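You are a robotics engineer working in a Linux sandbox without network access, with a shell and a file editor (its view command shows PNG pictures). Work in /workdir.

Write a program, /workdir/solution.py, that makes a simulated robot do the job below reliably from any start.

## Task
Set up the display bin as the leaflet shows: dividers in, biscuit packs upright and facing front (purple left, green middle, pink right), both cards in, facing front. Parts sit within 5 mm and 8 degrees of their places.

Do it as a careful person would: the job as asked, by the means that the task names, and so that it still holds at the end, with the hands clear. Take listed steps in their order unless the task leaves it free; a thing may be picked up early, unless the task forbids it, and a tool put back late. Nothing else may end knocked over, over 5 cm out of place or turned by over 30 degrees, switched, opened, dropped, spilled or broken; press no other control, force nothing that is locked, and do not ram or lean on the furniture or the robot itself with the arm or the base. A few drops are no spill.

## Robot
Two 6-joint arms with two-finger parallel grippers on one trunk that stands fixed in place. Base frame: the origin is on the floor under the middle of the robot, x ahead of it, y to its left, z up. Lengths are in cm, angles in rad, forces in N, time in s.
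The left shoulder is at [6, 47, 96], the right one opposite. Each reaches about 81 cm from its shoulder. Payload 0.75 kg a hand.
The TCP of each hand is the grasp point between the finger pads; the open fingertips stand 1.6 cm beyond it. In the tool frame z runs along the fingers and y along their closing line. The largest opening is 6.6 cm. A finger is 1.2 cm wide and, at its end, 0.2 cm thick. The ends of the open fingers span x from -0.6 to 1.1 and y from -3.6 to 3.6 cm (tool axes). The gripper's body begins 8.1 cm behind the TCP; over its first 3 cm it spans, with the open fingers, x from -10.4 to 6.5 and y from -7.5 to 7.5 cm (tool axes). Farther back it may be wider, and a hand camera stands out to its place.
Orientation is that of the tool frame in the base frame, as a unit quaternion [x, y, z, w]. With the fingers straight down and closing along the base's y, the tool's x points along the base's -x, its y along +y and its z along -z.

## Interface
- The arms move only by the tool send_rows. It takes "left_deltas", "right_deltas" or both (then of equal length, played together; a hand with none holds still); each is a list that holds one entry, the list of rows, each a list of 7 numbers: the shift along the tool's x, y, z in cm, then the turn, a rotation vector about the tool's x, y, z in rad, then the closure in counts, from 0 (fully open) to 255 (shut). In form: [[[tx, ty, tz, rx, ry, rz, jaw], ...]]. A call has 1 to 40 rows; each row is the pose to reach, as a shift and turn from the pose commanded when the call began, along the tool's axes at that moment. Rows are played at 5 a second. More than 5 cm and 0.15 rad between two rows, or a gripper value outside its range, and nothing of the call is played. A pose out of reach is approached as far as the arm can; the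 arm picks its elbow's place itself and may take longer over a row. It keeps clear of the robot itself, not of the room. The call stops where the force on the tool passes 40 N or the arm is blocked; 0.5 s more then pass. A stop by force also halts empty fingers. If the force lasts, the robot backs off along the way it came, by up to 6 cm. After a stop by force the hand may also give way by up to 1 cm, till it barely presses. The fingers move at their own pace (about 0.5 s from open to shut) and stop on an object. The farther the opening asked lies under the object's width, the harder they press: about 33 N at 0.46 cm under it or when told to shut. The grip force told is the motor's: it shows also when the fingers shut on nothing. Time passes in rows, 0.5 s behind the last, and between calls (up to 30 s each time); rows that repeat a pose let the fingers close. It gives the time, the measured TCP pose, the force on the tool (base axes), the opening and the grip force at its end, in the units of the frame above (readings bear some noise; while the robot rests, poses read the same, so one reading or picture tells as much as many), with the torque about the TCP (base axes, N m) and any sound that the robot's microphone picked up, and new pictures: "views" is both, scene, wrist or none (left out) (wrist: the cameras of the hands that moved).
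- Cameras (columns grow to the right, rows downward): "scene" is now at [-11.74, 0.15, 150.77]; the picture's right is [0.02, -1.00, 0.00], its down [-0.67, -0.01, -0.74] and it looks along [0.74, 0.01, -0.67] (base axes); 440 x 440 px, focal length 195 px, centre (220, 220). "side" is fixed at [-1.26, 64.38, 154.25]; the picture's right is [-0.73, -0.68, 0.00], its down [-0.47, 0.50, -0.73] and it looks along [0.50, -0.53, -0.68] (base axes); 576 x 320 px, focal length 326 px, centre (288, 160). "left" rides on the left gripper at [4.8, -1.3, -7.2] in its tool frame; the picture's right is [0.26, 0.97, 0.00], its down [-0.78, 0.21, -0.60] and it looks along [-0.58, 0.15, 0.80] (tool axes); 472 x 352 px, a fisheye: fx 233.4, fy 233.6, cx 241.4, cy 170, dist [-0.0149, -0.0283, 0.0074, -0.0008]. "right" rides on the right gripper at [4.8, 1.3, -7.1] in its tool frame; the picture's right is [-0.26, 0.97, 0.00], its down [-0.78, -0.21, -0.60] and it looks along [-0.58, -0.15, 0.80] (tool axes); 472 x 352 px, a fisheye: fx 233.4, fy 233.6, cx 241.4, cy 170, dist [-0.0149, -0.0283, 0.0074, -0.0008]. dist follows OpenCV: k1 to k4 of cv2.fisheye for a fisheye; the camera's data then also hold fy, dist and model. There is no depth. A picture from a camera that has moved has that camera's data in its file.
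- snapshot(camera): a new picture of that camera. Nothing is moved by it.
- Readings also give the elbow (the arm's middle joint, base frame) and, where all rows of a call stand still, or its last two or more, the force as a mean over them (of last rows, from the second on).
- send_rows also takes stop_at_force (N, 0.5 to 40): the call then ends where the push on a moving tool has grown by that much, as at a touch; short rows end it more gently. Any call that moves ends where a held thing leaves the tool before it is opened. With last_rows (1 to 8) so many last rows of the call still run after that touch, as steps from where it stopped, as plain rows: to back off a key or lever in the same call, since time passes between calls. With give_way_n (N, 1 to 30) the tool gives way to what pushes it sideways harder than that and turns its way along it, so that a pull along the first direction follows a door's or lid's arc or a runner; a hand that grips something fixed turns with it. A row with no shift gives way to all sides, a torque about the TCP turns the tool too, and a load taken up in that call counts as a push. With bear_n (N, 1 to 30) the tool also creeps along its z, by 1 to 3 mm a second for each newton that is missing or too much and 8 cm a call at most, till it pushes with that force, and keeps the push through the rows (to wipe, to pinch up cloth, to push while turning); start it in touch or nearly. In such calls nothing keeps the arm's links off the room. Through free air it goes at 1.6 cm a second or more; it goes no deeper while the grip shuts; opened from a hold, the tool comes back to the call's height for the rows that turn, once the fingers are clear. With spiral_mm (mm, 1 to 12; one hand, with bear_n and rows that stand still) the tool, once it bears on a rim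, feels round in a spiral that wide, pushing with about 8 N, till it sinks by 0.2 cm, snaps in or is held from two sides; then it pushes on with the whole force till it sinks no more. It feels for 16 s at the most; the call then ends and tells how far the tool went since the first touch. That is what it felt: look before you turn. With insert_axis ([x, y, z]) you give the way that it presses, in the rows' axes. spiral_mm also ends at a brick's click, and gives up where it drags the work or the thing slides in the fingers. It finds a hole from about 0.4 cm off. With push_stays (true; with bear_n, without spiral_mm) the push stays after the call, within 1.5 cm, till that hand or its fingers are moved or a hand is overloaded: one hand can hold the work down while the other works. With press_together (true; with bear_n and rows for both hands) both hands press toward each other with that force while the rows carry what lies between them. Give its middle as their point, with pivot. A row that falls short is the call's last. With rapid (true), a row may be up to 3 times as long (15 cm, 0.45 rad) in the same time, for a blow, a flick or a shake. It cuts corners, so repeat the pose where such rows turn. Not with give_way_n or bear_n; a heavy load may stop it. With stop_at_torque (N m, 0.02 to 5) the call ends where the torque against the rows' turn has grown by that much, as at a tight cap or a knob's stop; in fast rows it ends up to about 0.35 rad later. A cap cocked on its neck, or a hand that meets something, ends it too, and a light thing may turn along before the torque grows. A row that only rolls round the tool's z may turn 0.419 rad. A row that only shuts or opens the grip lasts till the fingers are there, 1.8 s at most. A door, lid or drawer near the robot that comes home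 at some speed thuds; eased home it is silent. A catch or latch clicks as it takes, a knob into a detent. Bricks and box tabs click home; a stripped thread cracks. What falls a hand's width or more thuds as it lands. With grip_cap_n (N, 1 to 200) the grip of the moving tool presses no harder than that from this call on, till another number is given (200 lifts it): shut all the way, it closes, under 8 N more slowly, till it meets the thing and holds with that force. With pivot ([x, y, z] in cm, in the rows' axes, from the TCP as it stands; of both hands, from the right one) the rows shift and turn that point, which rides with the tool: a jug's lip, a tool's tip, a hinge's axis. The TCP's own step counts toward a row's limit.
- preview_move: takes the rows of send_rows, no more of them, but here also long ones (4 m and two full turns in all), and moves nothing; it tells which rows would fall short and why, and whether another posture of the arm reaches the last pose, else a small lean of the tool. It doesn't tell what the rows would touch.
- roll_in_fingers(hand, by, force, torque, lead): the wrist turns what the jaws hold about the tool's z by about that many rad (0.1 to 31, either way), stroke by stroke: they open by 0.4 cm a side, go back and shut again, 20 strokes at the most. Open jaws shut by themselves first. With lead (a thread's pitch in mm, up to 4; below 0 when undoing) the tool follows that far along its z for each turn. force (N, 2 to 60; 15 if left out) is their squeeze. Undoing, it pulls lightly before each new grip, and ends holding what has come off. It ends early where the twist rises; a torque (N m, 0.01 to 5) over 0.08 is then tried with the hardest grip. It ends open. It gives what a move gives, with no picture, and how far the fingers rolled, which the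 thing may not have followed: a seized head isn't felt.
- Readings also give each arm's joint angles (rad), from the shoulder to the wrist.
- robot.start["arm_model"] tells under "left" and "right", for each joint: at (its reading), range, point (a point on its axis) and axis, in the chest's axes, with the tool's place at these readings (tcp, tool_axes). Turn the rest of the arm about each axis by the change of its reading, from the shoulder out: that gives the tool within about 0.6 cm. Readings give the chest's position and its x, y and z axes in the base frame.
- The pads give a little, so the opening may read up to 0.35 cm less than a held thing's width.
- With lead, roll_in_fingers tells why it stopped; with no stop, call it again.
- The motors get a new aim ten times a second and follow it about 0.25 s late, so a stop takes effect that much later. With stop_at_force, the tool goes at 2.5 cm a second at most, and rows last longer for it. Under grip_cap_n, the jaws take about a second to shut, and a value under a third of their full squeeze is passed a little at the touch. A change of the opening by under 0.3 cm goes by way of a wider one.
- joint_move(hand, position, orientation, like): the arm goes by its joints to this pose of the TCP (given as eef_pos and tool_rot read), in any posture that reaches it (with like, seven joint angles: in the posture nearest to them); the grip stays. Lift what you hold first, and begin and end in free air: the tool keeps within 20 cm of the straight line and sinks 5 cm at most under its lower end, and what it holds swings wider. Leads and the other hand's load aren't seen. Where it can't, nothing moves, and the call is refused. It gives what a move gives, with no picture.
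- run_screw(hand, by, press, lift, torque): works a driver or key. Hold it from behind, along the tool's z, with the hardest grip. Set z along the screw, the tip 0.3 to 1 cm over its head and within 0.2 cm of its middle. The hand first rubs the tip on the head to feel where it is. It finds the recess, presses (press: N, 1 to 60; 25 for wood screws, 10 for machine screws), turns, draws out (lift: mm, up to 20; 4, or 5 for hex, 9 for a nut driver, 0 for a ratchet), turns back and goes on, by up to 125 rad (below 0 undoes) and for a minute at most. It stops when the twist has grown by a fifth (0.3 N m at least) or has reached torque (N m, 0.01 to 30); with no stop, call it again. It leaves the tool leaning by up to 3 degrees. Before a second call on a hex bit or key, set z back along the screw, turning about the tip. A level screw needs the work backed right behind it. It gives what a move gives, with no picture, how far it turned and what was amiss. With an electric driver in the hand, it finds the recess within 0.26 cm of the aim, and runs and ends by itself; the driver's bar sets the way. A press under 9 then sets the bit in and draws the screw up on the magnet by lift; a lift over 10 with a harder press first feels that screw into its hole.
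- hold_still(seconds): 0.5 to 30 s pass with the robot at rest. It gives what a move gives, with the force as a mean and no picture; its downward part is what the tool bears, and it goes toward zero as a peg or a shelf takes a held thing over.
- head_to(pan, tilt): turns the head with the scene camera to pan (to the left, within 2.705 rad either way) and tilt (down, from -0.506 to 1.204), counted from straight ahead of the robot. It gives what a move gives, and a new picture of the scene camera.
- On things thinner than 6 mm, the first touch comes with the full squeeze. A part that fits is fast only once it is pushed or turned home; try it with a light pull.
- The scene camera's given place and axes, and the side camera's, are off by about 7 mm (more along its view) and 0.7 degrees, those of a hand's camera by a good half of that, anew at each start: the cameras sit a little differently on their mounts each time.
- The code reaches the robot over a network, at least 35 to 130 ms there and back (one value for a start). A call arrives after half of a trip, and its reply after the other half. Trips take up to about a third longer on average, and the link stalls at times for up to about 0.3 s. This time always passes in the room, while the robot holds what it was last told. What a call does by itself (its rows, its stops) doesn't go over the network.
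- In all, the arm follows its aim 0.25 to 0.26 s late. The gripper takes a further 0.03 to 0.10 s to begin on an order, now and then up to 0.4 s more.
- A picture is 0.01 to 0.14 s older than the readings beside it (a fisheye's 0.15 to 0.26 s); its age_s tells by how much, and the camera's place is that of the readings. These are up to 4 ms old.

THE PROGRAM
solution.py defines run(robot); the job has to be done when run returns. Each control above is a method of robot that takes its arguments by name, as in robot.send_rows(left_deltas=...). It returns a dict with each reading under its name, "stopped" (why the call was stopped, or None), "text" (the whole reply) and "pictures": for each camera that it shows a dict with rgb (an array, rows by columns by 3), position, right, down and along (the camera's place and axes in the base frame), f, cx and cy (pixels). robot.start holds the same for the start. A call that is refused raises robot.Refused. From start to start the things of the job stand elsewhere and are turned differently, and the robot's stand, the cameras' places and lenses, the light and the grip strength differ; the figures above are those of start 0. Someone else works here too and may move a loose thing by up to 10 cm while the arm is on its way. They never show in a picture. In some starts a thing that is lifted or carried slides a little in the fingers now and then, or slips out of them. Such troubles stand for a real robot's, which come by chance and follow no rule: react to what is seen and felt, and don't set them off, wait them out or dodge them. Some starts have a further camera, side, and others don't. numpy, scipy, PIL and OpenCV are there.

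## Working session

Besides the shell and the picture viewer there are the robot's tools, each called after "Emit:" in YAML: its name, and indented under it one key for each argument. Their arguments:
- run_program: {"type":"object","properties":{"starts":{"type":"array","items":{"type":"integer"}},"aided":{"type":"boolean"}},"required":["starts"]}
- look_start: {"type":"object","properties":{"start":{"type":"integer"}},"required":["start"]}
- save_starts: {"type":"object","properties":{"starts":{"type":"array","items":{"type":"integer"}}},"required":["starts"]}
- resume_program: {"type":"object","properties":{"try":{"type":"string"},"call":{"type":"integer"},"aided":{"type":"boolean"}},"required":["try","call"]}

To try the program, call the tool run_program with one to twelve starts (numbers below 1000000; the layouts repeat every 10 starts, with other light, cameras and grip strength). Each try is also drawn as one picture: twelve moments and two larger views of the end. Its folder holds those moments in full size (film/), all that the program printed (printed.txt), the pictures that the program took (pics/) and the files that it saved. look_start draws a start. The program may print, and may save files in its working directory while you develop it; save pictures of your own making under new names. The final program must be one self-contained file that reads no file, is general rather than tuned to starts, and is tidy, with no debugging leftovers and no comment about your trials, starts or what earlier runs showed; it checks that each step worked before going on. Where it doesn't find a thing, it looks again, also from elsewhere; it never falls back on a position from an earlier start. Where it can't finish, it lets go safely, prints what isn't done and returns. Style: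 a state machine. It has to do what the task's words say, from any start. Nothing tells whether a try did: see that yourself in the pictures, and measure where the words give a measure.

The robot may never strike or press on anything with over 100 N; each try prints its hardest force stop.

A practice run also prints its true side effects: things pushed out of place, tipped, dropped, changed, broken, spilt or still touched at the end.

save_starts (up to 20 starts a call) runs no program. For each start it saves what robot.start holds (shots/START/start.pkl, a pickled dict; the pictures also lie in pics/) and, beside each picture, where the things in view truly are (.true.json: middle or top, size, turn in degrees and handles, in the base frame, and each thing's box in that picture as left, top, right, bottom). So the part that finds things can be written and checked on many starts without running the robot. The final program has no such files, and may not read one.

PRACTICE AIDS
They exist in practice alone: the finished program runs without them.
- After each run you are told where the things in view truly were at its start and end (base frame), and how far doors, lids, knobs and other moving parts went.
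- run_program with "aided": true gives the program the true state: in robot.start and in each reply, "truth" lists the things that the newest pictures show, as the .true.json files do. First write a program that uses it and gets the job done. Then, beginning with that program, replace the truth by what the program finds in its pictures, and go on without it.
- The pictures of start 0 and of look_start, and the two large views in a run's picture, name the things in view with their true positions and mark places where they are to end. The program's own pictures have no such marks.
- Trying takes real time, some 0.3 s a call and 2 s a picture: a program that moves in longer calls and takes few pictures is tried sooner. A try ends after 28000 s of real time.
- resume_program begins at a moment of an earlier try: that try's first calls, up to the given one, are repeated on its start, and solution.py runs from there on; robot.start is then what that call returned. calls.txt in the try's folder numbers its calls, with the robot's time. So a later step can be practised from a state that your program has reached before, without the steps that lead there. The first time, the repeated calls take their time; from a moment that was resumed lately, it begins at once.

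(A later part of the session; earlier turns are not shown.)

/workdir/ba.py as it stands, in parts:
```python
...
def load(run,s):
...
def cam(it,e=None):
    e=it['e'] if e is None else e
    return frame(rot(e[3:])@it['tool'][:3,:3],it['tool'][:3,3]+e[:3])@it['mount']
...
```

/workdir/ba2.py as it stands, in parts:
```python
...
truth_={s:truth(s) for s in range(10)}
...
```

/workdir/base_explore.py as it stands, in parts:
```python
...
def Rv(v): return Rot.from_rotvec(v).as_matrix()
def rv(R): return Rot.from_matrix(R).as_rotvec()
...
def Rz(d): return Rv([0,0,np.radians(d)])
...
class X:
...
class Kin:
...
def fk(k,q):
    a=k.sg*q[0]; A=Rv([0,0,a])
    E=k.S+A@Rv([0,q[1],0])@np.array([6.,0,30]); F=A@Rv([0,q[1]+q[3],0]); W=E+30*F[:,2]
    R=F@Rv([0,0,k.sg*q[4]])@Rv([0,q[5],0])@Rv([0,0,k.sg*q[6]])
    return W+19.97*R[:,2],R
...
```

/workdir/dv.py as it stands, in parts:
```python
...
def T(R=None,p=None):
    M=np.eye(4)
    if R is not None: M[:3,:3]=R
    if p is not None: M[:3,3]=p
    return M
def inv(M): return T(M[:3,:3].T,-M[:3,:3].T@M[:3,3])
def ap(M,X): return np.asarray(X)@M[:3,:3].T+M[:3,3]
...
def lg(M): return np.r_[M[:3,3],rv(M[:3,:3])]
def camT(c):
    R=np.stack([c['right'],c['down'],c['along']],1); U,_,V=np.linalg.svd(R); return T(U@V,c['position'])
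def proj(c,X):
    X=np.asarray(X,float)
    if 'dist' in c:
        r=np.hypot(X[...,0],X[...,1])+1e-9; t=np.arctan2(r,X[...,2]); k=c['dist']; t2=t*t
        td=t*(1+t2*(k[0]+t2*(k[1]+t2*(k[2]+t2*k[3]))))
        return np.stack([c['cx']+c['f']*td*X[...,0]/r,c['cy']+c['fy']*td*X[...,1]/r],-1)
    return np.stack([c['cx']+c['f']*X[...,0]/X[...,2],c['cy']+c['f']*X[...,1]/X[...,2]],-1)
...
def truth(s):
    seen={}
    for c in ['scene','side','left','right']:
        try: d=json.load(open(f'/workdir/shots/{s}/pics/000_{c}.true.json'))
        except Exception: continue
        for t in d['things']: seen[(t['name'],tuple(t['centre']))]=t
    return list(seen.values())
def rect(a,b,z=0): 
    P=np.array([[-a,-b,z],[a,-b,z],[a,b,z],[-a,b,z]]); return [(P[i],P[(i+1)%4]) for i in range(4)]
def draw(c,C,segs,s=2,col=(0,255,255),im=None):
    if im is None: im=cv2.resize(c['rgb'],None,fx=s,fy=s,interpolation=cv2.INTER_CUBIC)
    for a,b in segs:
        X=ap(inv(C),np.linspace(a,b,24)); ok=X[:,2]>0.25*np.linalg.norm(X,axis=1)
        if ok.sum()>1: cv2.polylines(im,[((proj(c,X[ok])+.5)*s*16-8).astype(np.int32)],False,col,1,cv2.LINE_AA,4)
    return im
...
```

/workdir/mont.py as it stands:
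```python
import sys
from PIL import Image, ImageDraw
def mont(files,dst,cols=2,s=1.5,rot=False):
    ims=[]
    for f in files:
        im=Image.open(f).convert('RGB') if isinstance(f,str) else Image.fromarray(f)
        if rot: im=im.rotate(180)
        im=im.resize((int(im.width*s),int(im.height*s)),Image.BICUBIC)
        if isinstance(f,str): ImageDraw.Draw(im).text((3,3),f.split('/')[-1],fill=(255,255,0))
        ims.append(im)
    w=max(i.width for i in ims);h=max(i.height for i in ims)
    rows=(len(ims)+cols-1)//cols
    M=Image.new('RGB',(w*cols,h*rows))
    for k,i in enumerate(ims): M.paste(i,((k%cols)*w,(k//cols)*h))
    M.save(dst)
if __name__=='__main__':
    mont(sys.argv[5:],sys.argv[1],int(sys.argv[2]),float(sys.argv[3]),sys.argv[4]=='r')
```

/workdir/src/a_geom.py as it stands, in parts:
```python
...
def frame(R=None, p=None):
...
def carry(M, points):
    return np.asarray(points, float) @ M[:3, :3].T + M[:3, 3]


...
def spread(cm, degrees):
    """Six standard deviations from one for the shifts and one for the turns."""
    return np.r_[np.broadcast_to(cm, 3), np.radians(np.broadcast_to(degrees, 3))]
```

View /workdir/v/b.png

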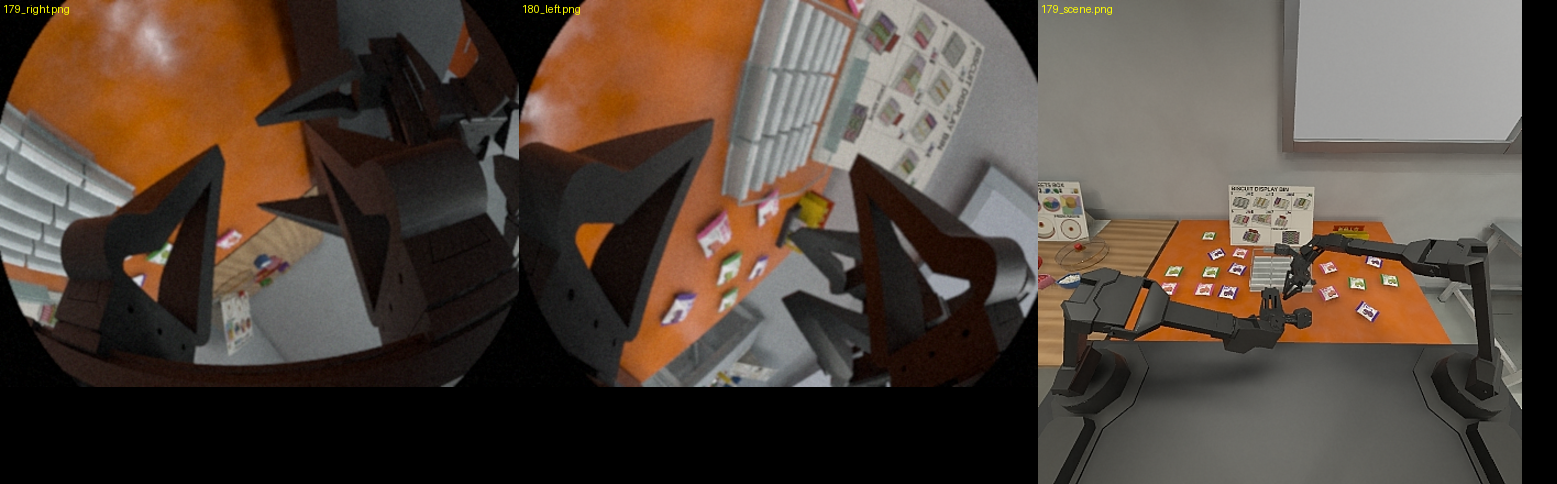

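```bash
cd /workdir && python3 -c "
from dv import *
d=pickle.load(open('shots/4/start.pkl','rb')); c=d['pictures']['side']; s=d['pictures']['scene']
S=[(np.array([20.5,-59,74]),np.array([20.5,59,74])),(np.array([10,-30,74]),np.array([10,30,74]))]
a=draw(c,camT(c),S,1.6); b=draw(s,camT(s),S,1.2)
mont([a,b],'v/b.png',2,1)
"
```

```text
(no output)
```

View /workdir/v/b.png

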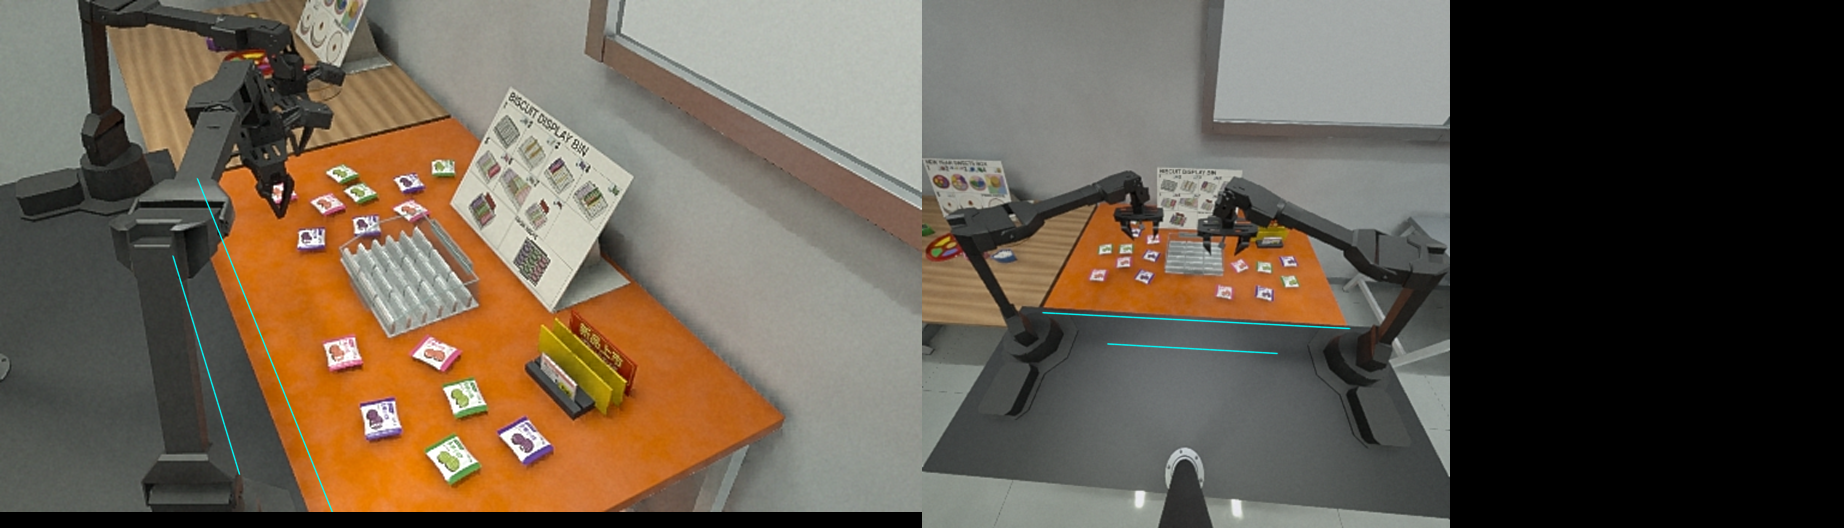

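```bash
cd /workdir
cat > an7.py <<'EOF'
from ba2 import *
A,P,B=pickle.load(open('ba3.pkl','rb')); acc={}
u,v=np.meshgrid(np.arange(-50,50)/10+.05,-(np.arange(-40,40)/10+.05))
hh=1.05*np.sqrt(np.clip(1-(u/3.8)**4,0,1)*np.clip(1-(v/2.9)**4,0,1))
best={}
for it in A:
    if it['good']<60 or it['rms']>.42: continue
    C=cam(it)
    for t in truth_[it['s']]:
        if 'pack' not in t['name']: continue
        M=frame(Rz(t['yaw']),[*t['centre'][:2],75.03]); X=carry(inv(C)@M,np.stack([u,v,hh],-1)); d=C[:3,3]-M[:3,3]
        if d[2]/np.linalg.norm(d)<.8 or np.linalg.norm(d)>30 or X[...,2].min()<3: continue
        uv=proj(it['pic'],X).astype(np.float32)
        if cv2.remap(it['mask'].astype(np.float32),uv[...,0],uv[...,1],1,borderValue=1).max()>0: continue
        im=cv2.remap(it['pic']['rgb'],uv[...,0],uv[...,1],cv2.INTER_CUBIC)
        if im.max(2).min()<12: continue
        acc.setdefault(t['name'],[]).append((np.linalg.norm(d),im))
ims=[]
for k in sorted(acc):
    L=sorted(acc[k],key=lambda a:a[0]); print(k,len(L),[round(a[0]) for a in L[:5]])
    m=np.mean([a[1] for a in L],0).astype(np.uint8); ims+=[m,L[0][1],L[1][1]]
    for nm,(x,y) in dict(band=(-3.4,0),bandR=(3.4,0),white=(-1.3,-2),label=(-1.7,2.1),title=(-1,1),bisc=(1.3,-1.2),table=(4.7,0)).items(): print('  ',nm,m[int(40-y*10)-2:int(40-y*10)+2,int(50+x*10)-2:int(50+x*10)+2].mean((0,1)).round(0),end='')
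    print()
mont(ims,'v/b.png',3,4)
EOF
python3 an7.py
```

```text
blueberry biscuit pack 9 [23, 24, 26, 26, 26]
   band [127.  80. 116.]   bandR [123.  87. 141.]   white [215. 210. 208.]   label [132. 102. 136.]   title [147. 130. 174.]   bisc [143. 114. 134.]   table [184. 115.  70.]
matcha biscuit pack 7 [23, 24, 24, 25, 26]
   band [117. 131.  69.]   bandR [131. 132.  79.]   white [212. 214. 212.]   label [121. 146. 107.]   title [142. 173. 139.]   bisc [155. 170.  99.]   table [173. 101.  53.]
strawberry biscuit pack 11 [22, 22, 23, 23, 24]
   band [214. 122. 143.]   bandR [195. 100. 117.]   white [222. 216. 213.]   label [198. 128. 144.]   title [221. 168. 190.]   bisc [215. 153. 136.]   table [186. 115.  76.]
```

View /workdir/v/b.png

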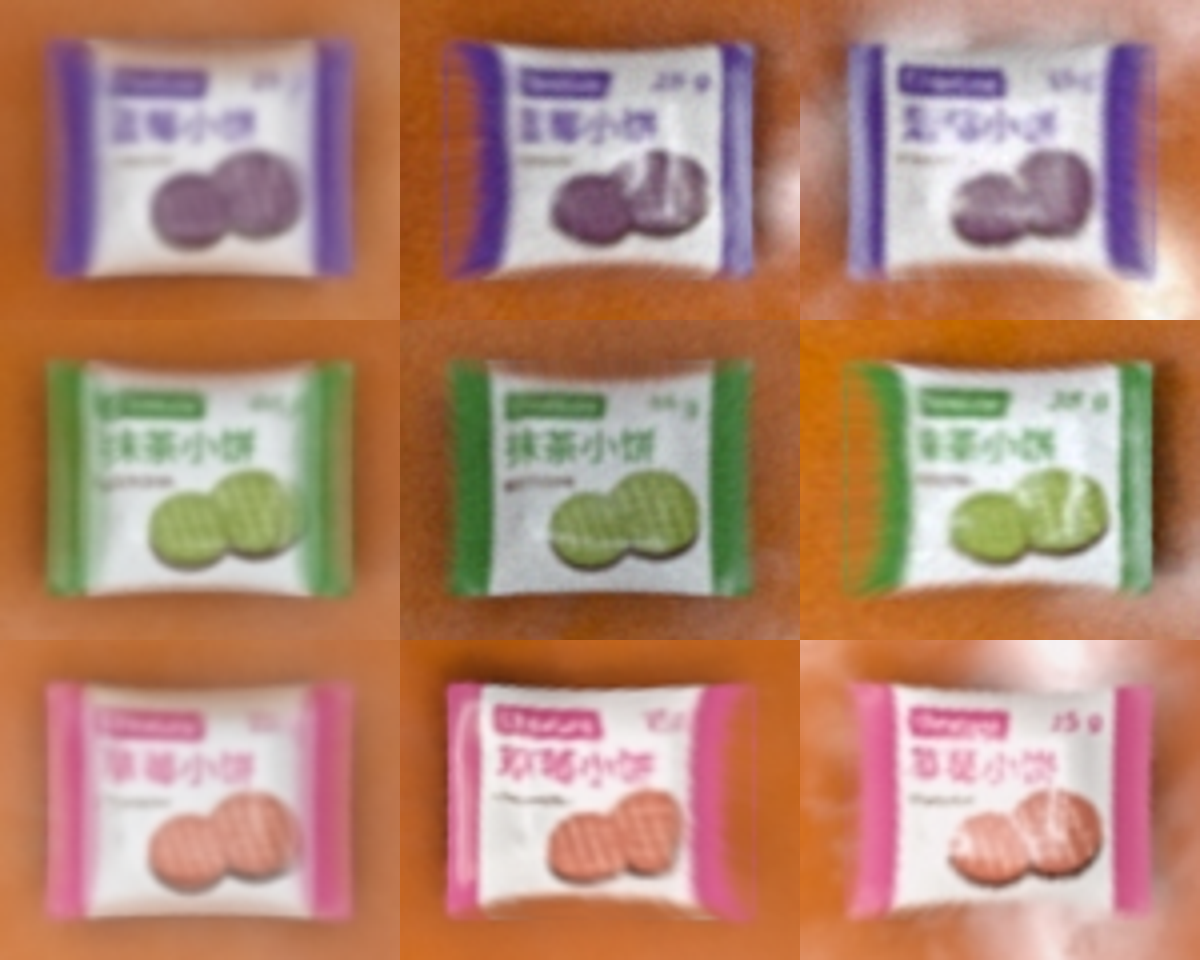

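```bash
cd /workdir && df -h . | tail -1 && cat > an8.py <<'EOF'
from ba2 import *
from scipy.optimize import minimize
A,P,B=pickle.load(open('ba3.pkl','rb'))
u,v=np.meshgrid(np.arange(-36,36)/10+.05,-(np.arange(-27,27)/10+.05))
def surf(p,u=u,v=v):
    H,a,pp,r,s,t=p
    return H*np.clip(1-np.abs(u/a)**pp,0,1)**r*np.clip(1-np.abs(v/2.9)**s,0,1)**t
L=[]
for it in A:
    if it['good']<90 or it['rms']>.42: continue
    C=cam(it); im=cv2.GaussianBlur(np.sqrt(it['pic']['rgb'].min(2).astype(np.float32)),(0,0),.6)
    for t in truth_[it['s']]:
        if 'pack' not in t['name']: continue
        M=frame(Rz(t['yaw']),[*t['centre'][:2],75.03]); K=inv(C)@M; X=carry(K,np.stack([u,v,u*0],-1)); d=C[:3,3]-M[:3,3]
        if d[2]/np.linalg.norm(d)<.6 or np.linalg.norm(d)>36 or X[...,2].min()<3: continue
        uv=proj(it['pic'],X).astype(np.float32)
        if cv2.remap(it['mask'].astype(np.float32),uv[...,0],uv[...,1],1,borderValue=1).max()>0 or np.hypot(uv[...,0]-241,uv[...,1]-170).max()>215: continue
        L.append((it['pic'],im,K))
print(len(L))
def stack(p):
    Q=np.stack([u,v,surf(p)],-1); S=[]
    for pic,im,K in L:
        uv=proj(pic,carry(K,Q)).astype(np.float32); a=cv2.remap(im,uv[...,0],uv[...,1],1); S.append((a-a.mean())/a.std())
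    return np.array(S)
f=lambda p:stack(p).var(0).mean()
r=minimize(f,[1.05,3.3,3,.7,3,.7],method='Nelder-Mead',options=dict(maxfev=500)); print(r.x,r.fun,f([1.05,3.8,4,.5,4,.5]))
print(surf(r.x,np.arange(0,3.9,.4),0),surf(r.x,0,np.arange(0,2.9,.3)))
m=stack(r.x).mean(0); m=((m-m.min())/np.ptp(m)*255).astype(np.uint8); mont([np.dstack([m]*3)],'v/b.png',1,10)
EOF
python3 an8.py
```

```text
/dev/vda        252G  1.8G   80G   3% /
72
[1.05 3.6  2.22 1.25 8.59 5.81] 0.16753679513931274 0.42506063
[1.05 1.04 1.   0.93 0.83 0.7  0.54 0.36 0.17 0.  ] [1.05 1.05 1.05 1.05 1.04 1.03 0.95 0.72 0.29 0.01]
```

View /workdir/v/b.png

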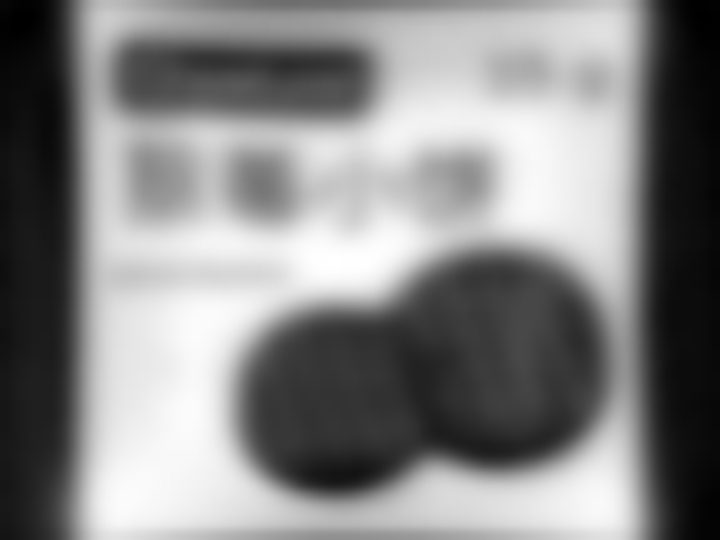

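```bash
cd /workdir
python3 - <<'EOF'
from dv import *
import matplotlib
EOF
python3 - <<'EOF'
import sys; sys.path.insert(0,'/workdir')
from dv import *
ims=[]
for s in range(10):
    tr={}
    for k in (s,s+10,s+20):
        for t in truth(k): tr[(t['name'],round(t['centre'][0]),round(t['centre'][1]))]=t
    im=np.full((300,480,3),255,np.uint8); px=lambda p:(int((60-p[1])*4),int((92-p[0])*4))
    far=[]
    for t in truth(s):
        c=t['centre']; sy=47*np.sign(c[1]); D=np.hypot(c[0]-6,c[1]-sy); az=np.degrees(np.arctan2(c[1]-sy,c[0]-6))
        if D>58: far.append((t['name'][:6],round(D),round((t['yaw']+90-az+90)%180-90)))
        col={'blue':(120,40,200),'matc':(40,160,40),'stra':(240,90,160),'bin ':(200,180,0),'pric':(0,0,0),'head':(255,0,0)}[t['name'][:4]]
        M=T(Rz(t['yaw']),c); a,b=t['size'][0]/2,t['size'][1]/2
        cv2.fillPoly(im,[np.array([px(ap(M,p[0])) for p in rect(a,b)])],col)
        if 'pack' in t['name']: cv2.line(im,px(ap(M,[-a,b,0])),px(ap(M,[a,b,0])),(0,0,0),2)
    cv2.rectangle(im,px((61.5,13.4)),px((42,-13.4)),(0,0,0),1); cv2.line(im,px((69.5,22)),px((69.5,-15)),(0,0,0),1)
    for sy in(47,-47): cv2.circle(im,px((6,sy)),240,(150,150,150),1)
    cv2.rectangle(im,(0,0),(479,299),(0,0,0),1); ims.append(im); print(s,far)
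mont(ims,'/workdir/v/b.png',4,.9)
EOF
```

```text
0 [('bin di', 67, -10), ('bin di', 70, -9), ('price ', 64, -10), ('header', 73, -9), ('bluebe', 60, 49), ('matcha', 72, 4)]
1 [('bin di', 64, -46), ('bin di', 66, -44), ('price ', 61, -48), ('header', 68, -43), ('bluebe', 67, 15)]
2 [('bin di', 69, 18), ('bin di', 72, 17), ('price ', 66, 19), ('header', 75, 16), ('bluebe', 66, 36)]
3 [('bin di', 61, -25), ('bin di', 64, -24), ('price ', 58, -27), ('header', 66, -23), ('bluebe', 70, 10)]
4 [('bin di', 61, -3), ('bin di', 64, -3), ('header', 67, -3), ('bluebe', 63, 8), ('matcha', 73, -15)]
5 [('bin di', 61, -18), ('bin di', 64, -17), ('header', 66, -17), ('bluebe', 60, 34), ('bluebe', 61, 16), ('matcha', 59, -1)]
6 [('bin di', 66, 23), ('bin di', 69, 22), ('price ', 63, 24), ('header', 72, 21), ('bluebe', 59, 8), ('matcha', 69, 4)]
7 [('bin di', 71, -44), ('bin di', 74, -42), ('price ', 69, -45), ('header', 76, -40), ('bluebe', 68, 23), ('matcha', 62, -24)]
8 [('bin di', 68, -29), ('bin di', 71, -28), ('price ', 66, -31), ('header', 74, -27), ('bluebe', 58, 13), ('matcha', 71, -7)]
9 [('bin di', 61, 9), ('bin di', 64, 9), ('price ', 58, 10), ('header', 67, 9), ('bluebe', 64, 60), ('bluebe', 59, 28), ('matcha', 60, 13)]Traceback (most recent call last):
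  File "<stdin>", line 2, in <module>
ModuleNotFoundError: No module named 'matplotlib'
```

View /workdir/v/b.png

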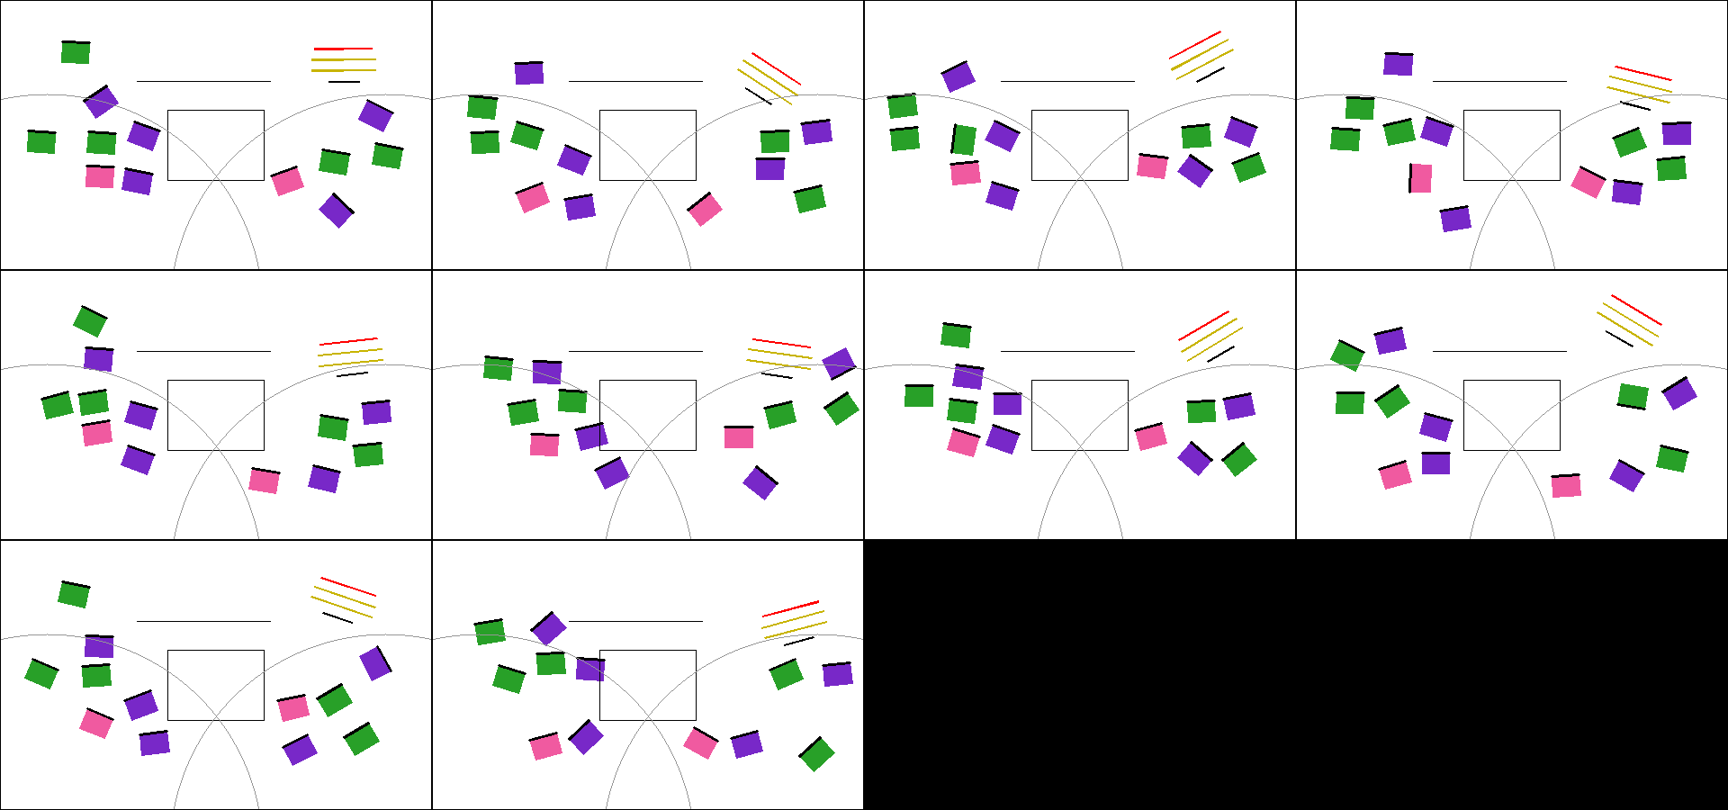

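```bash
cd /workdir
python3 - <<'EOF'
import sys; sys.path.insert(0,'/workdir')
from dv import *
np.set_printoptions(precision=4)
G={}
for run in('008_start0','008_start3','004_start0','009_start0'):
    st,log=pickle.load(open(f'/workdir/runs/{run}/log.pkl','rb'))
    for t,o,c in log:
        for h,p in o.get('pictures',{}).items():
            if h in('left','right') and h+'_joint angles' in o:
                k=Kin(st['arm_model'],h); a,R=fk(k,np.array(o[h+'_joint angles'])); G.setdefault(h,[]).append(lg(inv(T(R,a))@camT(p)))
for s in range(30):
    d=pickle.load(open(f'/workdir/shots/{s}/start.pkl','rb'))
    for h in('left','right'):
        k=Kin(d['arm_model'],h); a,R=fk(k,np.array(d[h+'_joint angles'])); G.setdefault(h+'s',[]).append(lg(inv(T(R,a))@camT(d['pictures'][h])))
for h in G: print(h,np.mean(G[h],0),np.std(G[h],0))
print({k:v for k,v in d['pictures']['left'].items() if k!='rgb'})
print([ (d['pictures']['left']['f']) for d in [pickle.load(open(f'/workdir/shots/{s}/start.pkl','rb')) for s in range(8)]])
v,mm,NOM=pickle.load(open('/workdir/finger.pkl','rb')); print(v,[lg(NOM[h]) for h in NOM])
print(log[-2][1].keys()); print(log[-3][1]['text'])
EOF
```

```text
right [ 4.7821  1.2833 -7.1628 -0.4484 -0.5828  1.7593] [0.0533 0.0417 0.0634 0.0014 0.0015 0.0012]
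left [ 4.8616 -1.2919 -7.233  -0.5442 -0.4187  1.2627] [0.0456 0.0551 0.0311 0.0015 0.0012 0.0012]
lefts [ 4.8346 -1.2414 -7.2098 -0.5446 -0.4188  1.2633] [0.0535 0.0483 0.0437 0.0012 0.0013 0.0013]
rights [ 4.8644  1.2572 -7.2079 -0.4484 -0.5833  1.7598] [0.0696 0.0591 0.0467 0.0014 0.0012 0.0012]
{'position': array([ 29.39,   7.26, 110.16]), 'right': array([-0.2519,  0.9676,  0.016 ]), 'down': array([0.7823, 0.1939, 0.5919]), 'along': array([ 0.5696,  0.1617, -0.8058]), 'f': 233.4, 'cx': 241.4, 'cy': 170.0, 'fy': 233.6, 'dist': array([-0.0149, -0.0283,  0.0074, -0.0008]), 'model': 'fisheye', 'age_s': 0.21}
[233.4, 233.4, 233.4, 233.4, 233.4, 233.4, 233.4, 233.4]
[ 0.7611  1.6188 -0.1404  1.6285 -2.5357  0.256   1.6209  1.9399  0.0222  0.6355] [array([ 4.813 , -1.2821, -7.2095, -0.544 , -0.4178,  1.2641]), array([ 4.8302,  1.2693, -7.2117, -0.4475, -0.5824,  1.7596])]
dict_keys(['stopped', 'text', 'taken', 'pictures'])
time: 424.0
left_eef_pos: [28.54, 2.2, 89.77]
left_tool_rot: [0.616, 0.611, 0.357, 0.346]
left_wrist_force: [-0.1, 1.7, 1.2]
left_mean force: [-0.43, 2.32, 0.71]
left_ft_torque: [0.04, 0.01, 0.03]
left_width: 5.81
left_gripper_force: 0.0
left_joint angles: [1.454, 0.576, 0.0, 1.639, -1.183, 1.185, 0.518]
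left_elbow: [8.48, 25.8, 117.89]
right_eef_pos: [30.4, -1.37, 91.92]
right_tool_rot: [-0.599, 0.709, 0.372, 0.022]
right_wrist_force: [-1.1, 0.4, 1.8]
right_mean force: [0.46, -0.03, 1.27]
right_ft_torque: [-0.05, 0.05, 0.1]
right_width: 3.81
right_gripper_force: 0.0
right_joint angles: [0.813, 0.531, 0.0, 1.47, 0.843, 1.152, -0.956]
right_elbow: [20.0, -32.2, 118.8]
right joints allow a turn about the tool's z of: [4.014, -2.094]
chest position: [-0.0, -0.02, 96.0]
chest axes: [[1.0, 0.0, 0.0], [0.0, 1.0, 0.0], [0.0, 0.0, 1.0]]
head pan, tilt: [0.017, 0.735]
```

```bash
cd /workdir && cat > an9.py <<'EOF'
from ba2 import *
A,P,B=pickle.load(open('ba3.pkl','rb'))
def feats(it):
    q=it['q']; sg=1 if it['h']=='right' else -1
    Az=Rv([0,0,sg*q[0]]); F=Az@Rv([0,q[1]+q[3],0]); F2=F@Rv([0,0,sg*q[4]]); R=it['tool'][:3,:3]; p=it['tool'][:3,3]
    S=np.array([6,-47*sg,96.]); W=p-19.97*R[:,2]; E=W-30*F[:,2]
    L=[];Z=np.zeros(3); r=np.radians(1)
    for a in (Az[:,2],Az[:,1],Az[:,0],F[:,2],F2[:,1],R[:,2]): L.append((np.r_[Z,a]*r,3))
    for a,o in ((Az[:,2],S),(Az[:,1],S),(Az[:,1],E),(F[:,2],W),(F2[:,1],W)): L.append((np.r_[np.cross(a,p-o),Z]*r,2))
    for a in np.eye(3): L.append((np.r_[a,Z],.3))
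    for a in R.T: L.append((np.r_[a,Z],.2))
    for a in R.T[:2]: L.append((np.r_[Z,a]*r,.4))
    return np.array([l[0] for l in L]).T,np.array([l[1] for l in L])
for key in [(0,'left'),(0,'right'),(3,'left'),(3,'right')]:
    G=[it for it in A if (it['s'],it['h'])==key and it['good']>90 and it['rms']<.42]
    Ph=[feats(it)[0] for it in G]; sg=feats(G[0])[1]; Ws=[np.linalg.inv(np.linalg.inv(it['H']+1e-3*np.eye(6))+np.diag(spread(.05,.1)**2)) for it in G]
    H=np.diag(1/sg**2)+sum(p.T@w@p for p,w in zip(Ph,Ws)); th=np.linalg.solve(H,sum(p.T@w@it['e'] for p,w,it in zip(Ph,Ws,G)))
    print(key,'rot',th[:6],'lever',th[6:11],'const',th[11:14],'tool',th[14:]); sd=np.sqrt(np.diag(np.linalg.inv(H)))
print(sd)
EOF
python3 an9.py
```

```text
(0, 'left') rot [ 1.96 -0.68 -0.32 -4.5  -0.99  2.47] lever [ 1.35 -0.3  -0.49 -4.11 -0.91] const [-0.62  0.39 -0.26] tool [ 0.02  0.02 -0.06  0.1  -0.1 ]
(0, 'right') rot [ 0.32  0.18  0.   -1.87 -0.09  0.46] lever [ 0.53  0.16  0.07 -1.32 -0.01] const [ 0.1  -0.01  0.1 ] tool [ 0.11  0.04 -0.12  0.11 -0.08]
(3, 'left') rot [ 1.06 -0.67 -0.26 -2.59  0.6   1.66] lever [ 0.82 -0.33 -0.04 -2.33  0.38] const [-0.01  0.11 -0.21] tool [-0.01  0.06 -0.04  0.06 -0.04]
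(3, 'right') rot [-0.74 -0.18  0.07  1.87  2.68 -3.17] lever [-0.42 -0.19  0.04  1.74  2.4 ] const [ 0.78 -0.23 -0.06] tool [ 0.03  0.03 -0.02  0.14  0.05]
[0.13 0.1  0.16 0.16 0.1  0.12 0.09 0.14 0.14 0.14 0.17 0.06 0.05 0.14 0.02 0.02 0.05 0.05 0.05]
```

```bash
cd /workdir && cat > an9.py <<'EOF'
from ba2 import *
A,P,B=pickle.load(open('ba3.pkl','rb')); I=[0,1,3,4,5,6]
st=pickle.load(open('shots/0/start.pkl','rb')); K={h:Kin(st['arm_model'],h) for h in('left','right')}
def G(q):
    E=Rv([0,q[1],0])@np.array([6.,0,30]); F=Rv([0,q[1]+q[3],0]); F2=F@Rv([0,0,q[4]]); z=(F2@Rv([0,q[5],0]))[:,2]
    h=np.cross(z,[0,0,-1.]); return np.array([0,(15*E[0]/30+10*F[0,2]+2*h[1])/25-.8,(F[0,2]+.5*h[1])-1,h@F[:,2],h@F2[:,1],0])
def model(it,th,kinds):
    q=it['q'].copy(); sg=1 if it['h']=='right' else -1; r=np.radians(1)
    d=th[:6]*3*r; t=np.zeros(3); M=np.eye(4); w=np.zeros(3)
    g=G(q*[1,1,1,1,sg,1,1])
    if 'g' in kinds: d=d+th[6:12]*g*r*.7
    if 's' in kinds: d=d+th[12:18]*(q[I]-[.7,.7,1.2,0,1.1,0])*r*.4
    if 'b' in kinds: d=d+th[18:24]*np.sign(it['qr']-it['qprev'])[I]*r*.2
    if 'c' in kinds: t=th[24:27]*.3
    if 't' in kinds: M=ex(th[27:33]*spread(.15,.3))
    if 'w' in kinds: w=th[33:36]*r*.5
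    q[I]+=d; p,R=fk(K[it['h']],q); X=T(R,p+t)@M; X=T(Rv(w),K[it['h']].S)@T(p=-K[it['h']].S)@X
    return np.r_[X[:3,3]-it['tool'][:3,3],rv(X[:3,:3]@it['tool'][:3,:3].T)]
for kinds in ['','t','ct','ctw','ctg','cts','ctb','ctgsw']:
  out=[]
  for key in [(0,'left'),(0,'right'),(3,'left'),(3,'right')]:
    Gs=[it for it in A if (it['s'],it['h'])==key and it['run'][:3]=='008' and it['good']>90 and it['rms']<.42]
    Ws=[np.linalg.inv(np.linalg.inv(it['H']+1e-3*np.eye(6))+np.diag(spread(.04,.08)**2)) for it in Gs]; th=np.zeros(36)
    for _ in range(2):
        r=[it['e']-model(it,th,kinds) for it in Gs]; J=[np.stack([(model(it,th+1e-3*u,kinds)-it['e']+a)/1e-3 for u in np.eye(36)],1) for it,a in zip(Gs,r)]
        H=np.eye(36)+sum(j.T@w@j for j,w in zip(J,Ws)); g=sum(j.T@w@a for j,w,a in zip(J,Ws,r))-th; d=np.linalg.solve(H,g); th=th+d
    res=np.array([a-j@np.linalg.solve(H-j.T@w@j,g-j.T@w@a) for j,w,a in zip(J,Ws,r)])
    out.append('%.2fmm %.2fdeg'%(10*np.sqrt((res[:,:3]**2).mean()),np.degrees(np.sqrt((res[:,3:]**2).mean()))))
    if kinds=='ctgsw': print('   ',th[:6]*3,'g',th[7:11]*.7,'s',th[12:18]*.4,'c',th[24:27]*.3,'w',th[33:36]*.5)
  print(kinds.ljust(7),out)
EOF
python3 an9.py
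```

```text
        ['1.93mm 0.34deg', '1.10mm 0.25deg', '1.11mm 0.20deg', '1.52mm 0.24deg']
t       ['1.88mm 0.35deg', '0.77mm 0.22deg', '0.96mm 0.18deg', '1.53mm 0.25deg']
ct      ['1.04mm 0.23deg', '0.80mm 0.24deg', '0.96mm 0.16deg', '0.84mm 0.19deg']
ctw     ['0.95mm 0.23deg', '0.44mm 0.11deg', '0.75mm 0.13deg', '0.84mm 0.18deg']
ctg     ['1.05mm 0.23deg', '0.83mm 0.24deg', '0.94mm 0.16deg', '0.81mm 0.19deg']
cts     ['1.04mm 0.23deg', '0.81mm 0.23deg', '0.96mm 0.17deg', '0.83mm 0.19deg']
ctb     ['1.04mm 0.23deg', '0.81mm 0.24deg', '0.97mm 0.17deg', '0.83mm 0.19deg']
    [-1.46  0.01 -0.4   4.65 -0.93 -2.07] g [-0.3   0.07  0.01  0.05] s [ 0.03  0.06 -0.03 -0.1   0.17 -0.  ] c [-0.55  0.39 -0.08] w [-0.28  0.08  0.04]
    [ 0.54  0.14  0.05 -1.6  -0.04  0.59] g [-0.34 -0.01 -0.03 -0.22] s [-0.05  0.08 -0.11  0.1  -0.2  -0.01] c [-0.05  0.03 -0.05] w [-0.24 -0.36  0.01]
    [-0.87 -0.22 -0.18  2.64  0.52 -1.47] g [ 0.23 -0.12 -0.1  -0.06] s [-0.04 -0.05 -0.01  0.06 -0.15 -0.01] c [ 0.01  0.18 -0.26] w [-0.27  0.1   0.02]
    [-0.54  0.18 -0.26  1.92  2.68 -2.92] g [-0.25 -0.2  -0.1   0.06] s [-0.03  0.1   0.07 -0.06  0.06  0.01] c [ 0.69 -0.18 -0.08] w [-0.03 -0.2  -0.01]
ctgsw   ['0.95mm 0.23deg', '0.43mm 0.11deg', '0.75mm 0.14deg', '0.83mm 0.17deg']
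```

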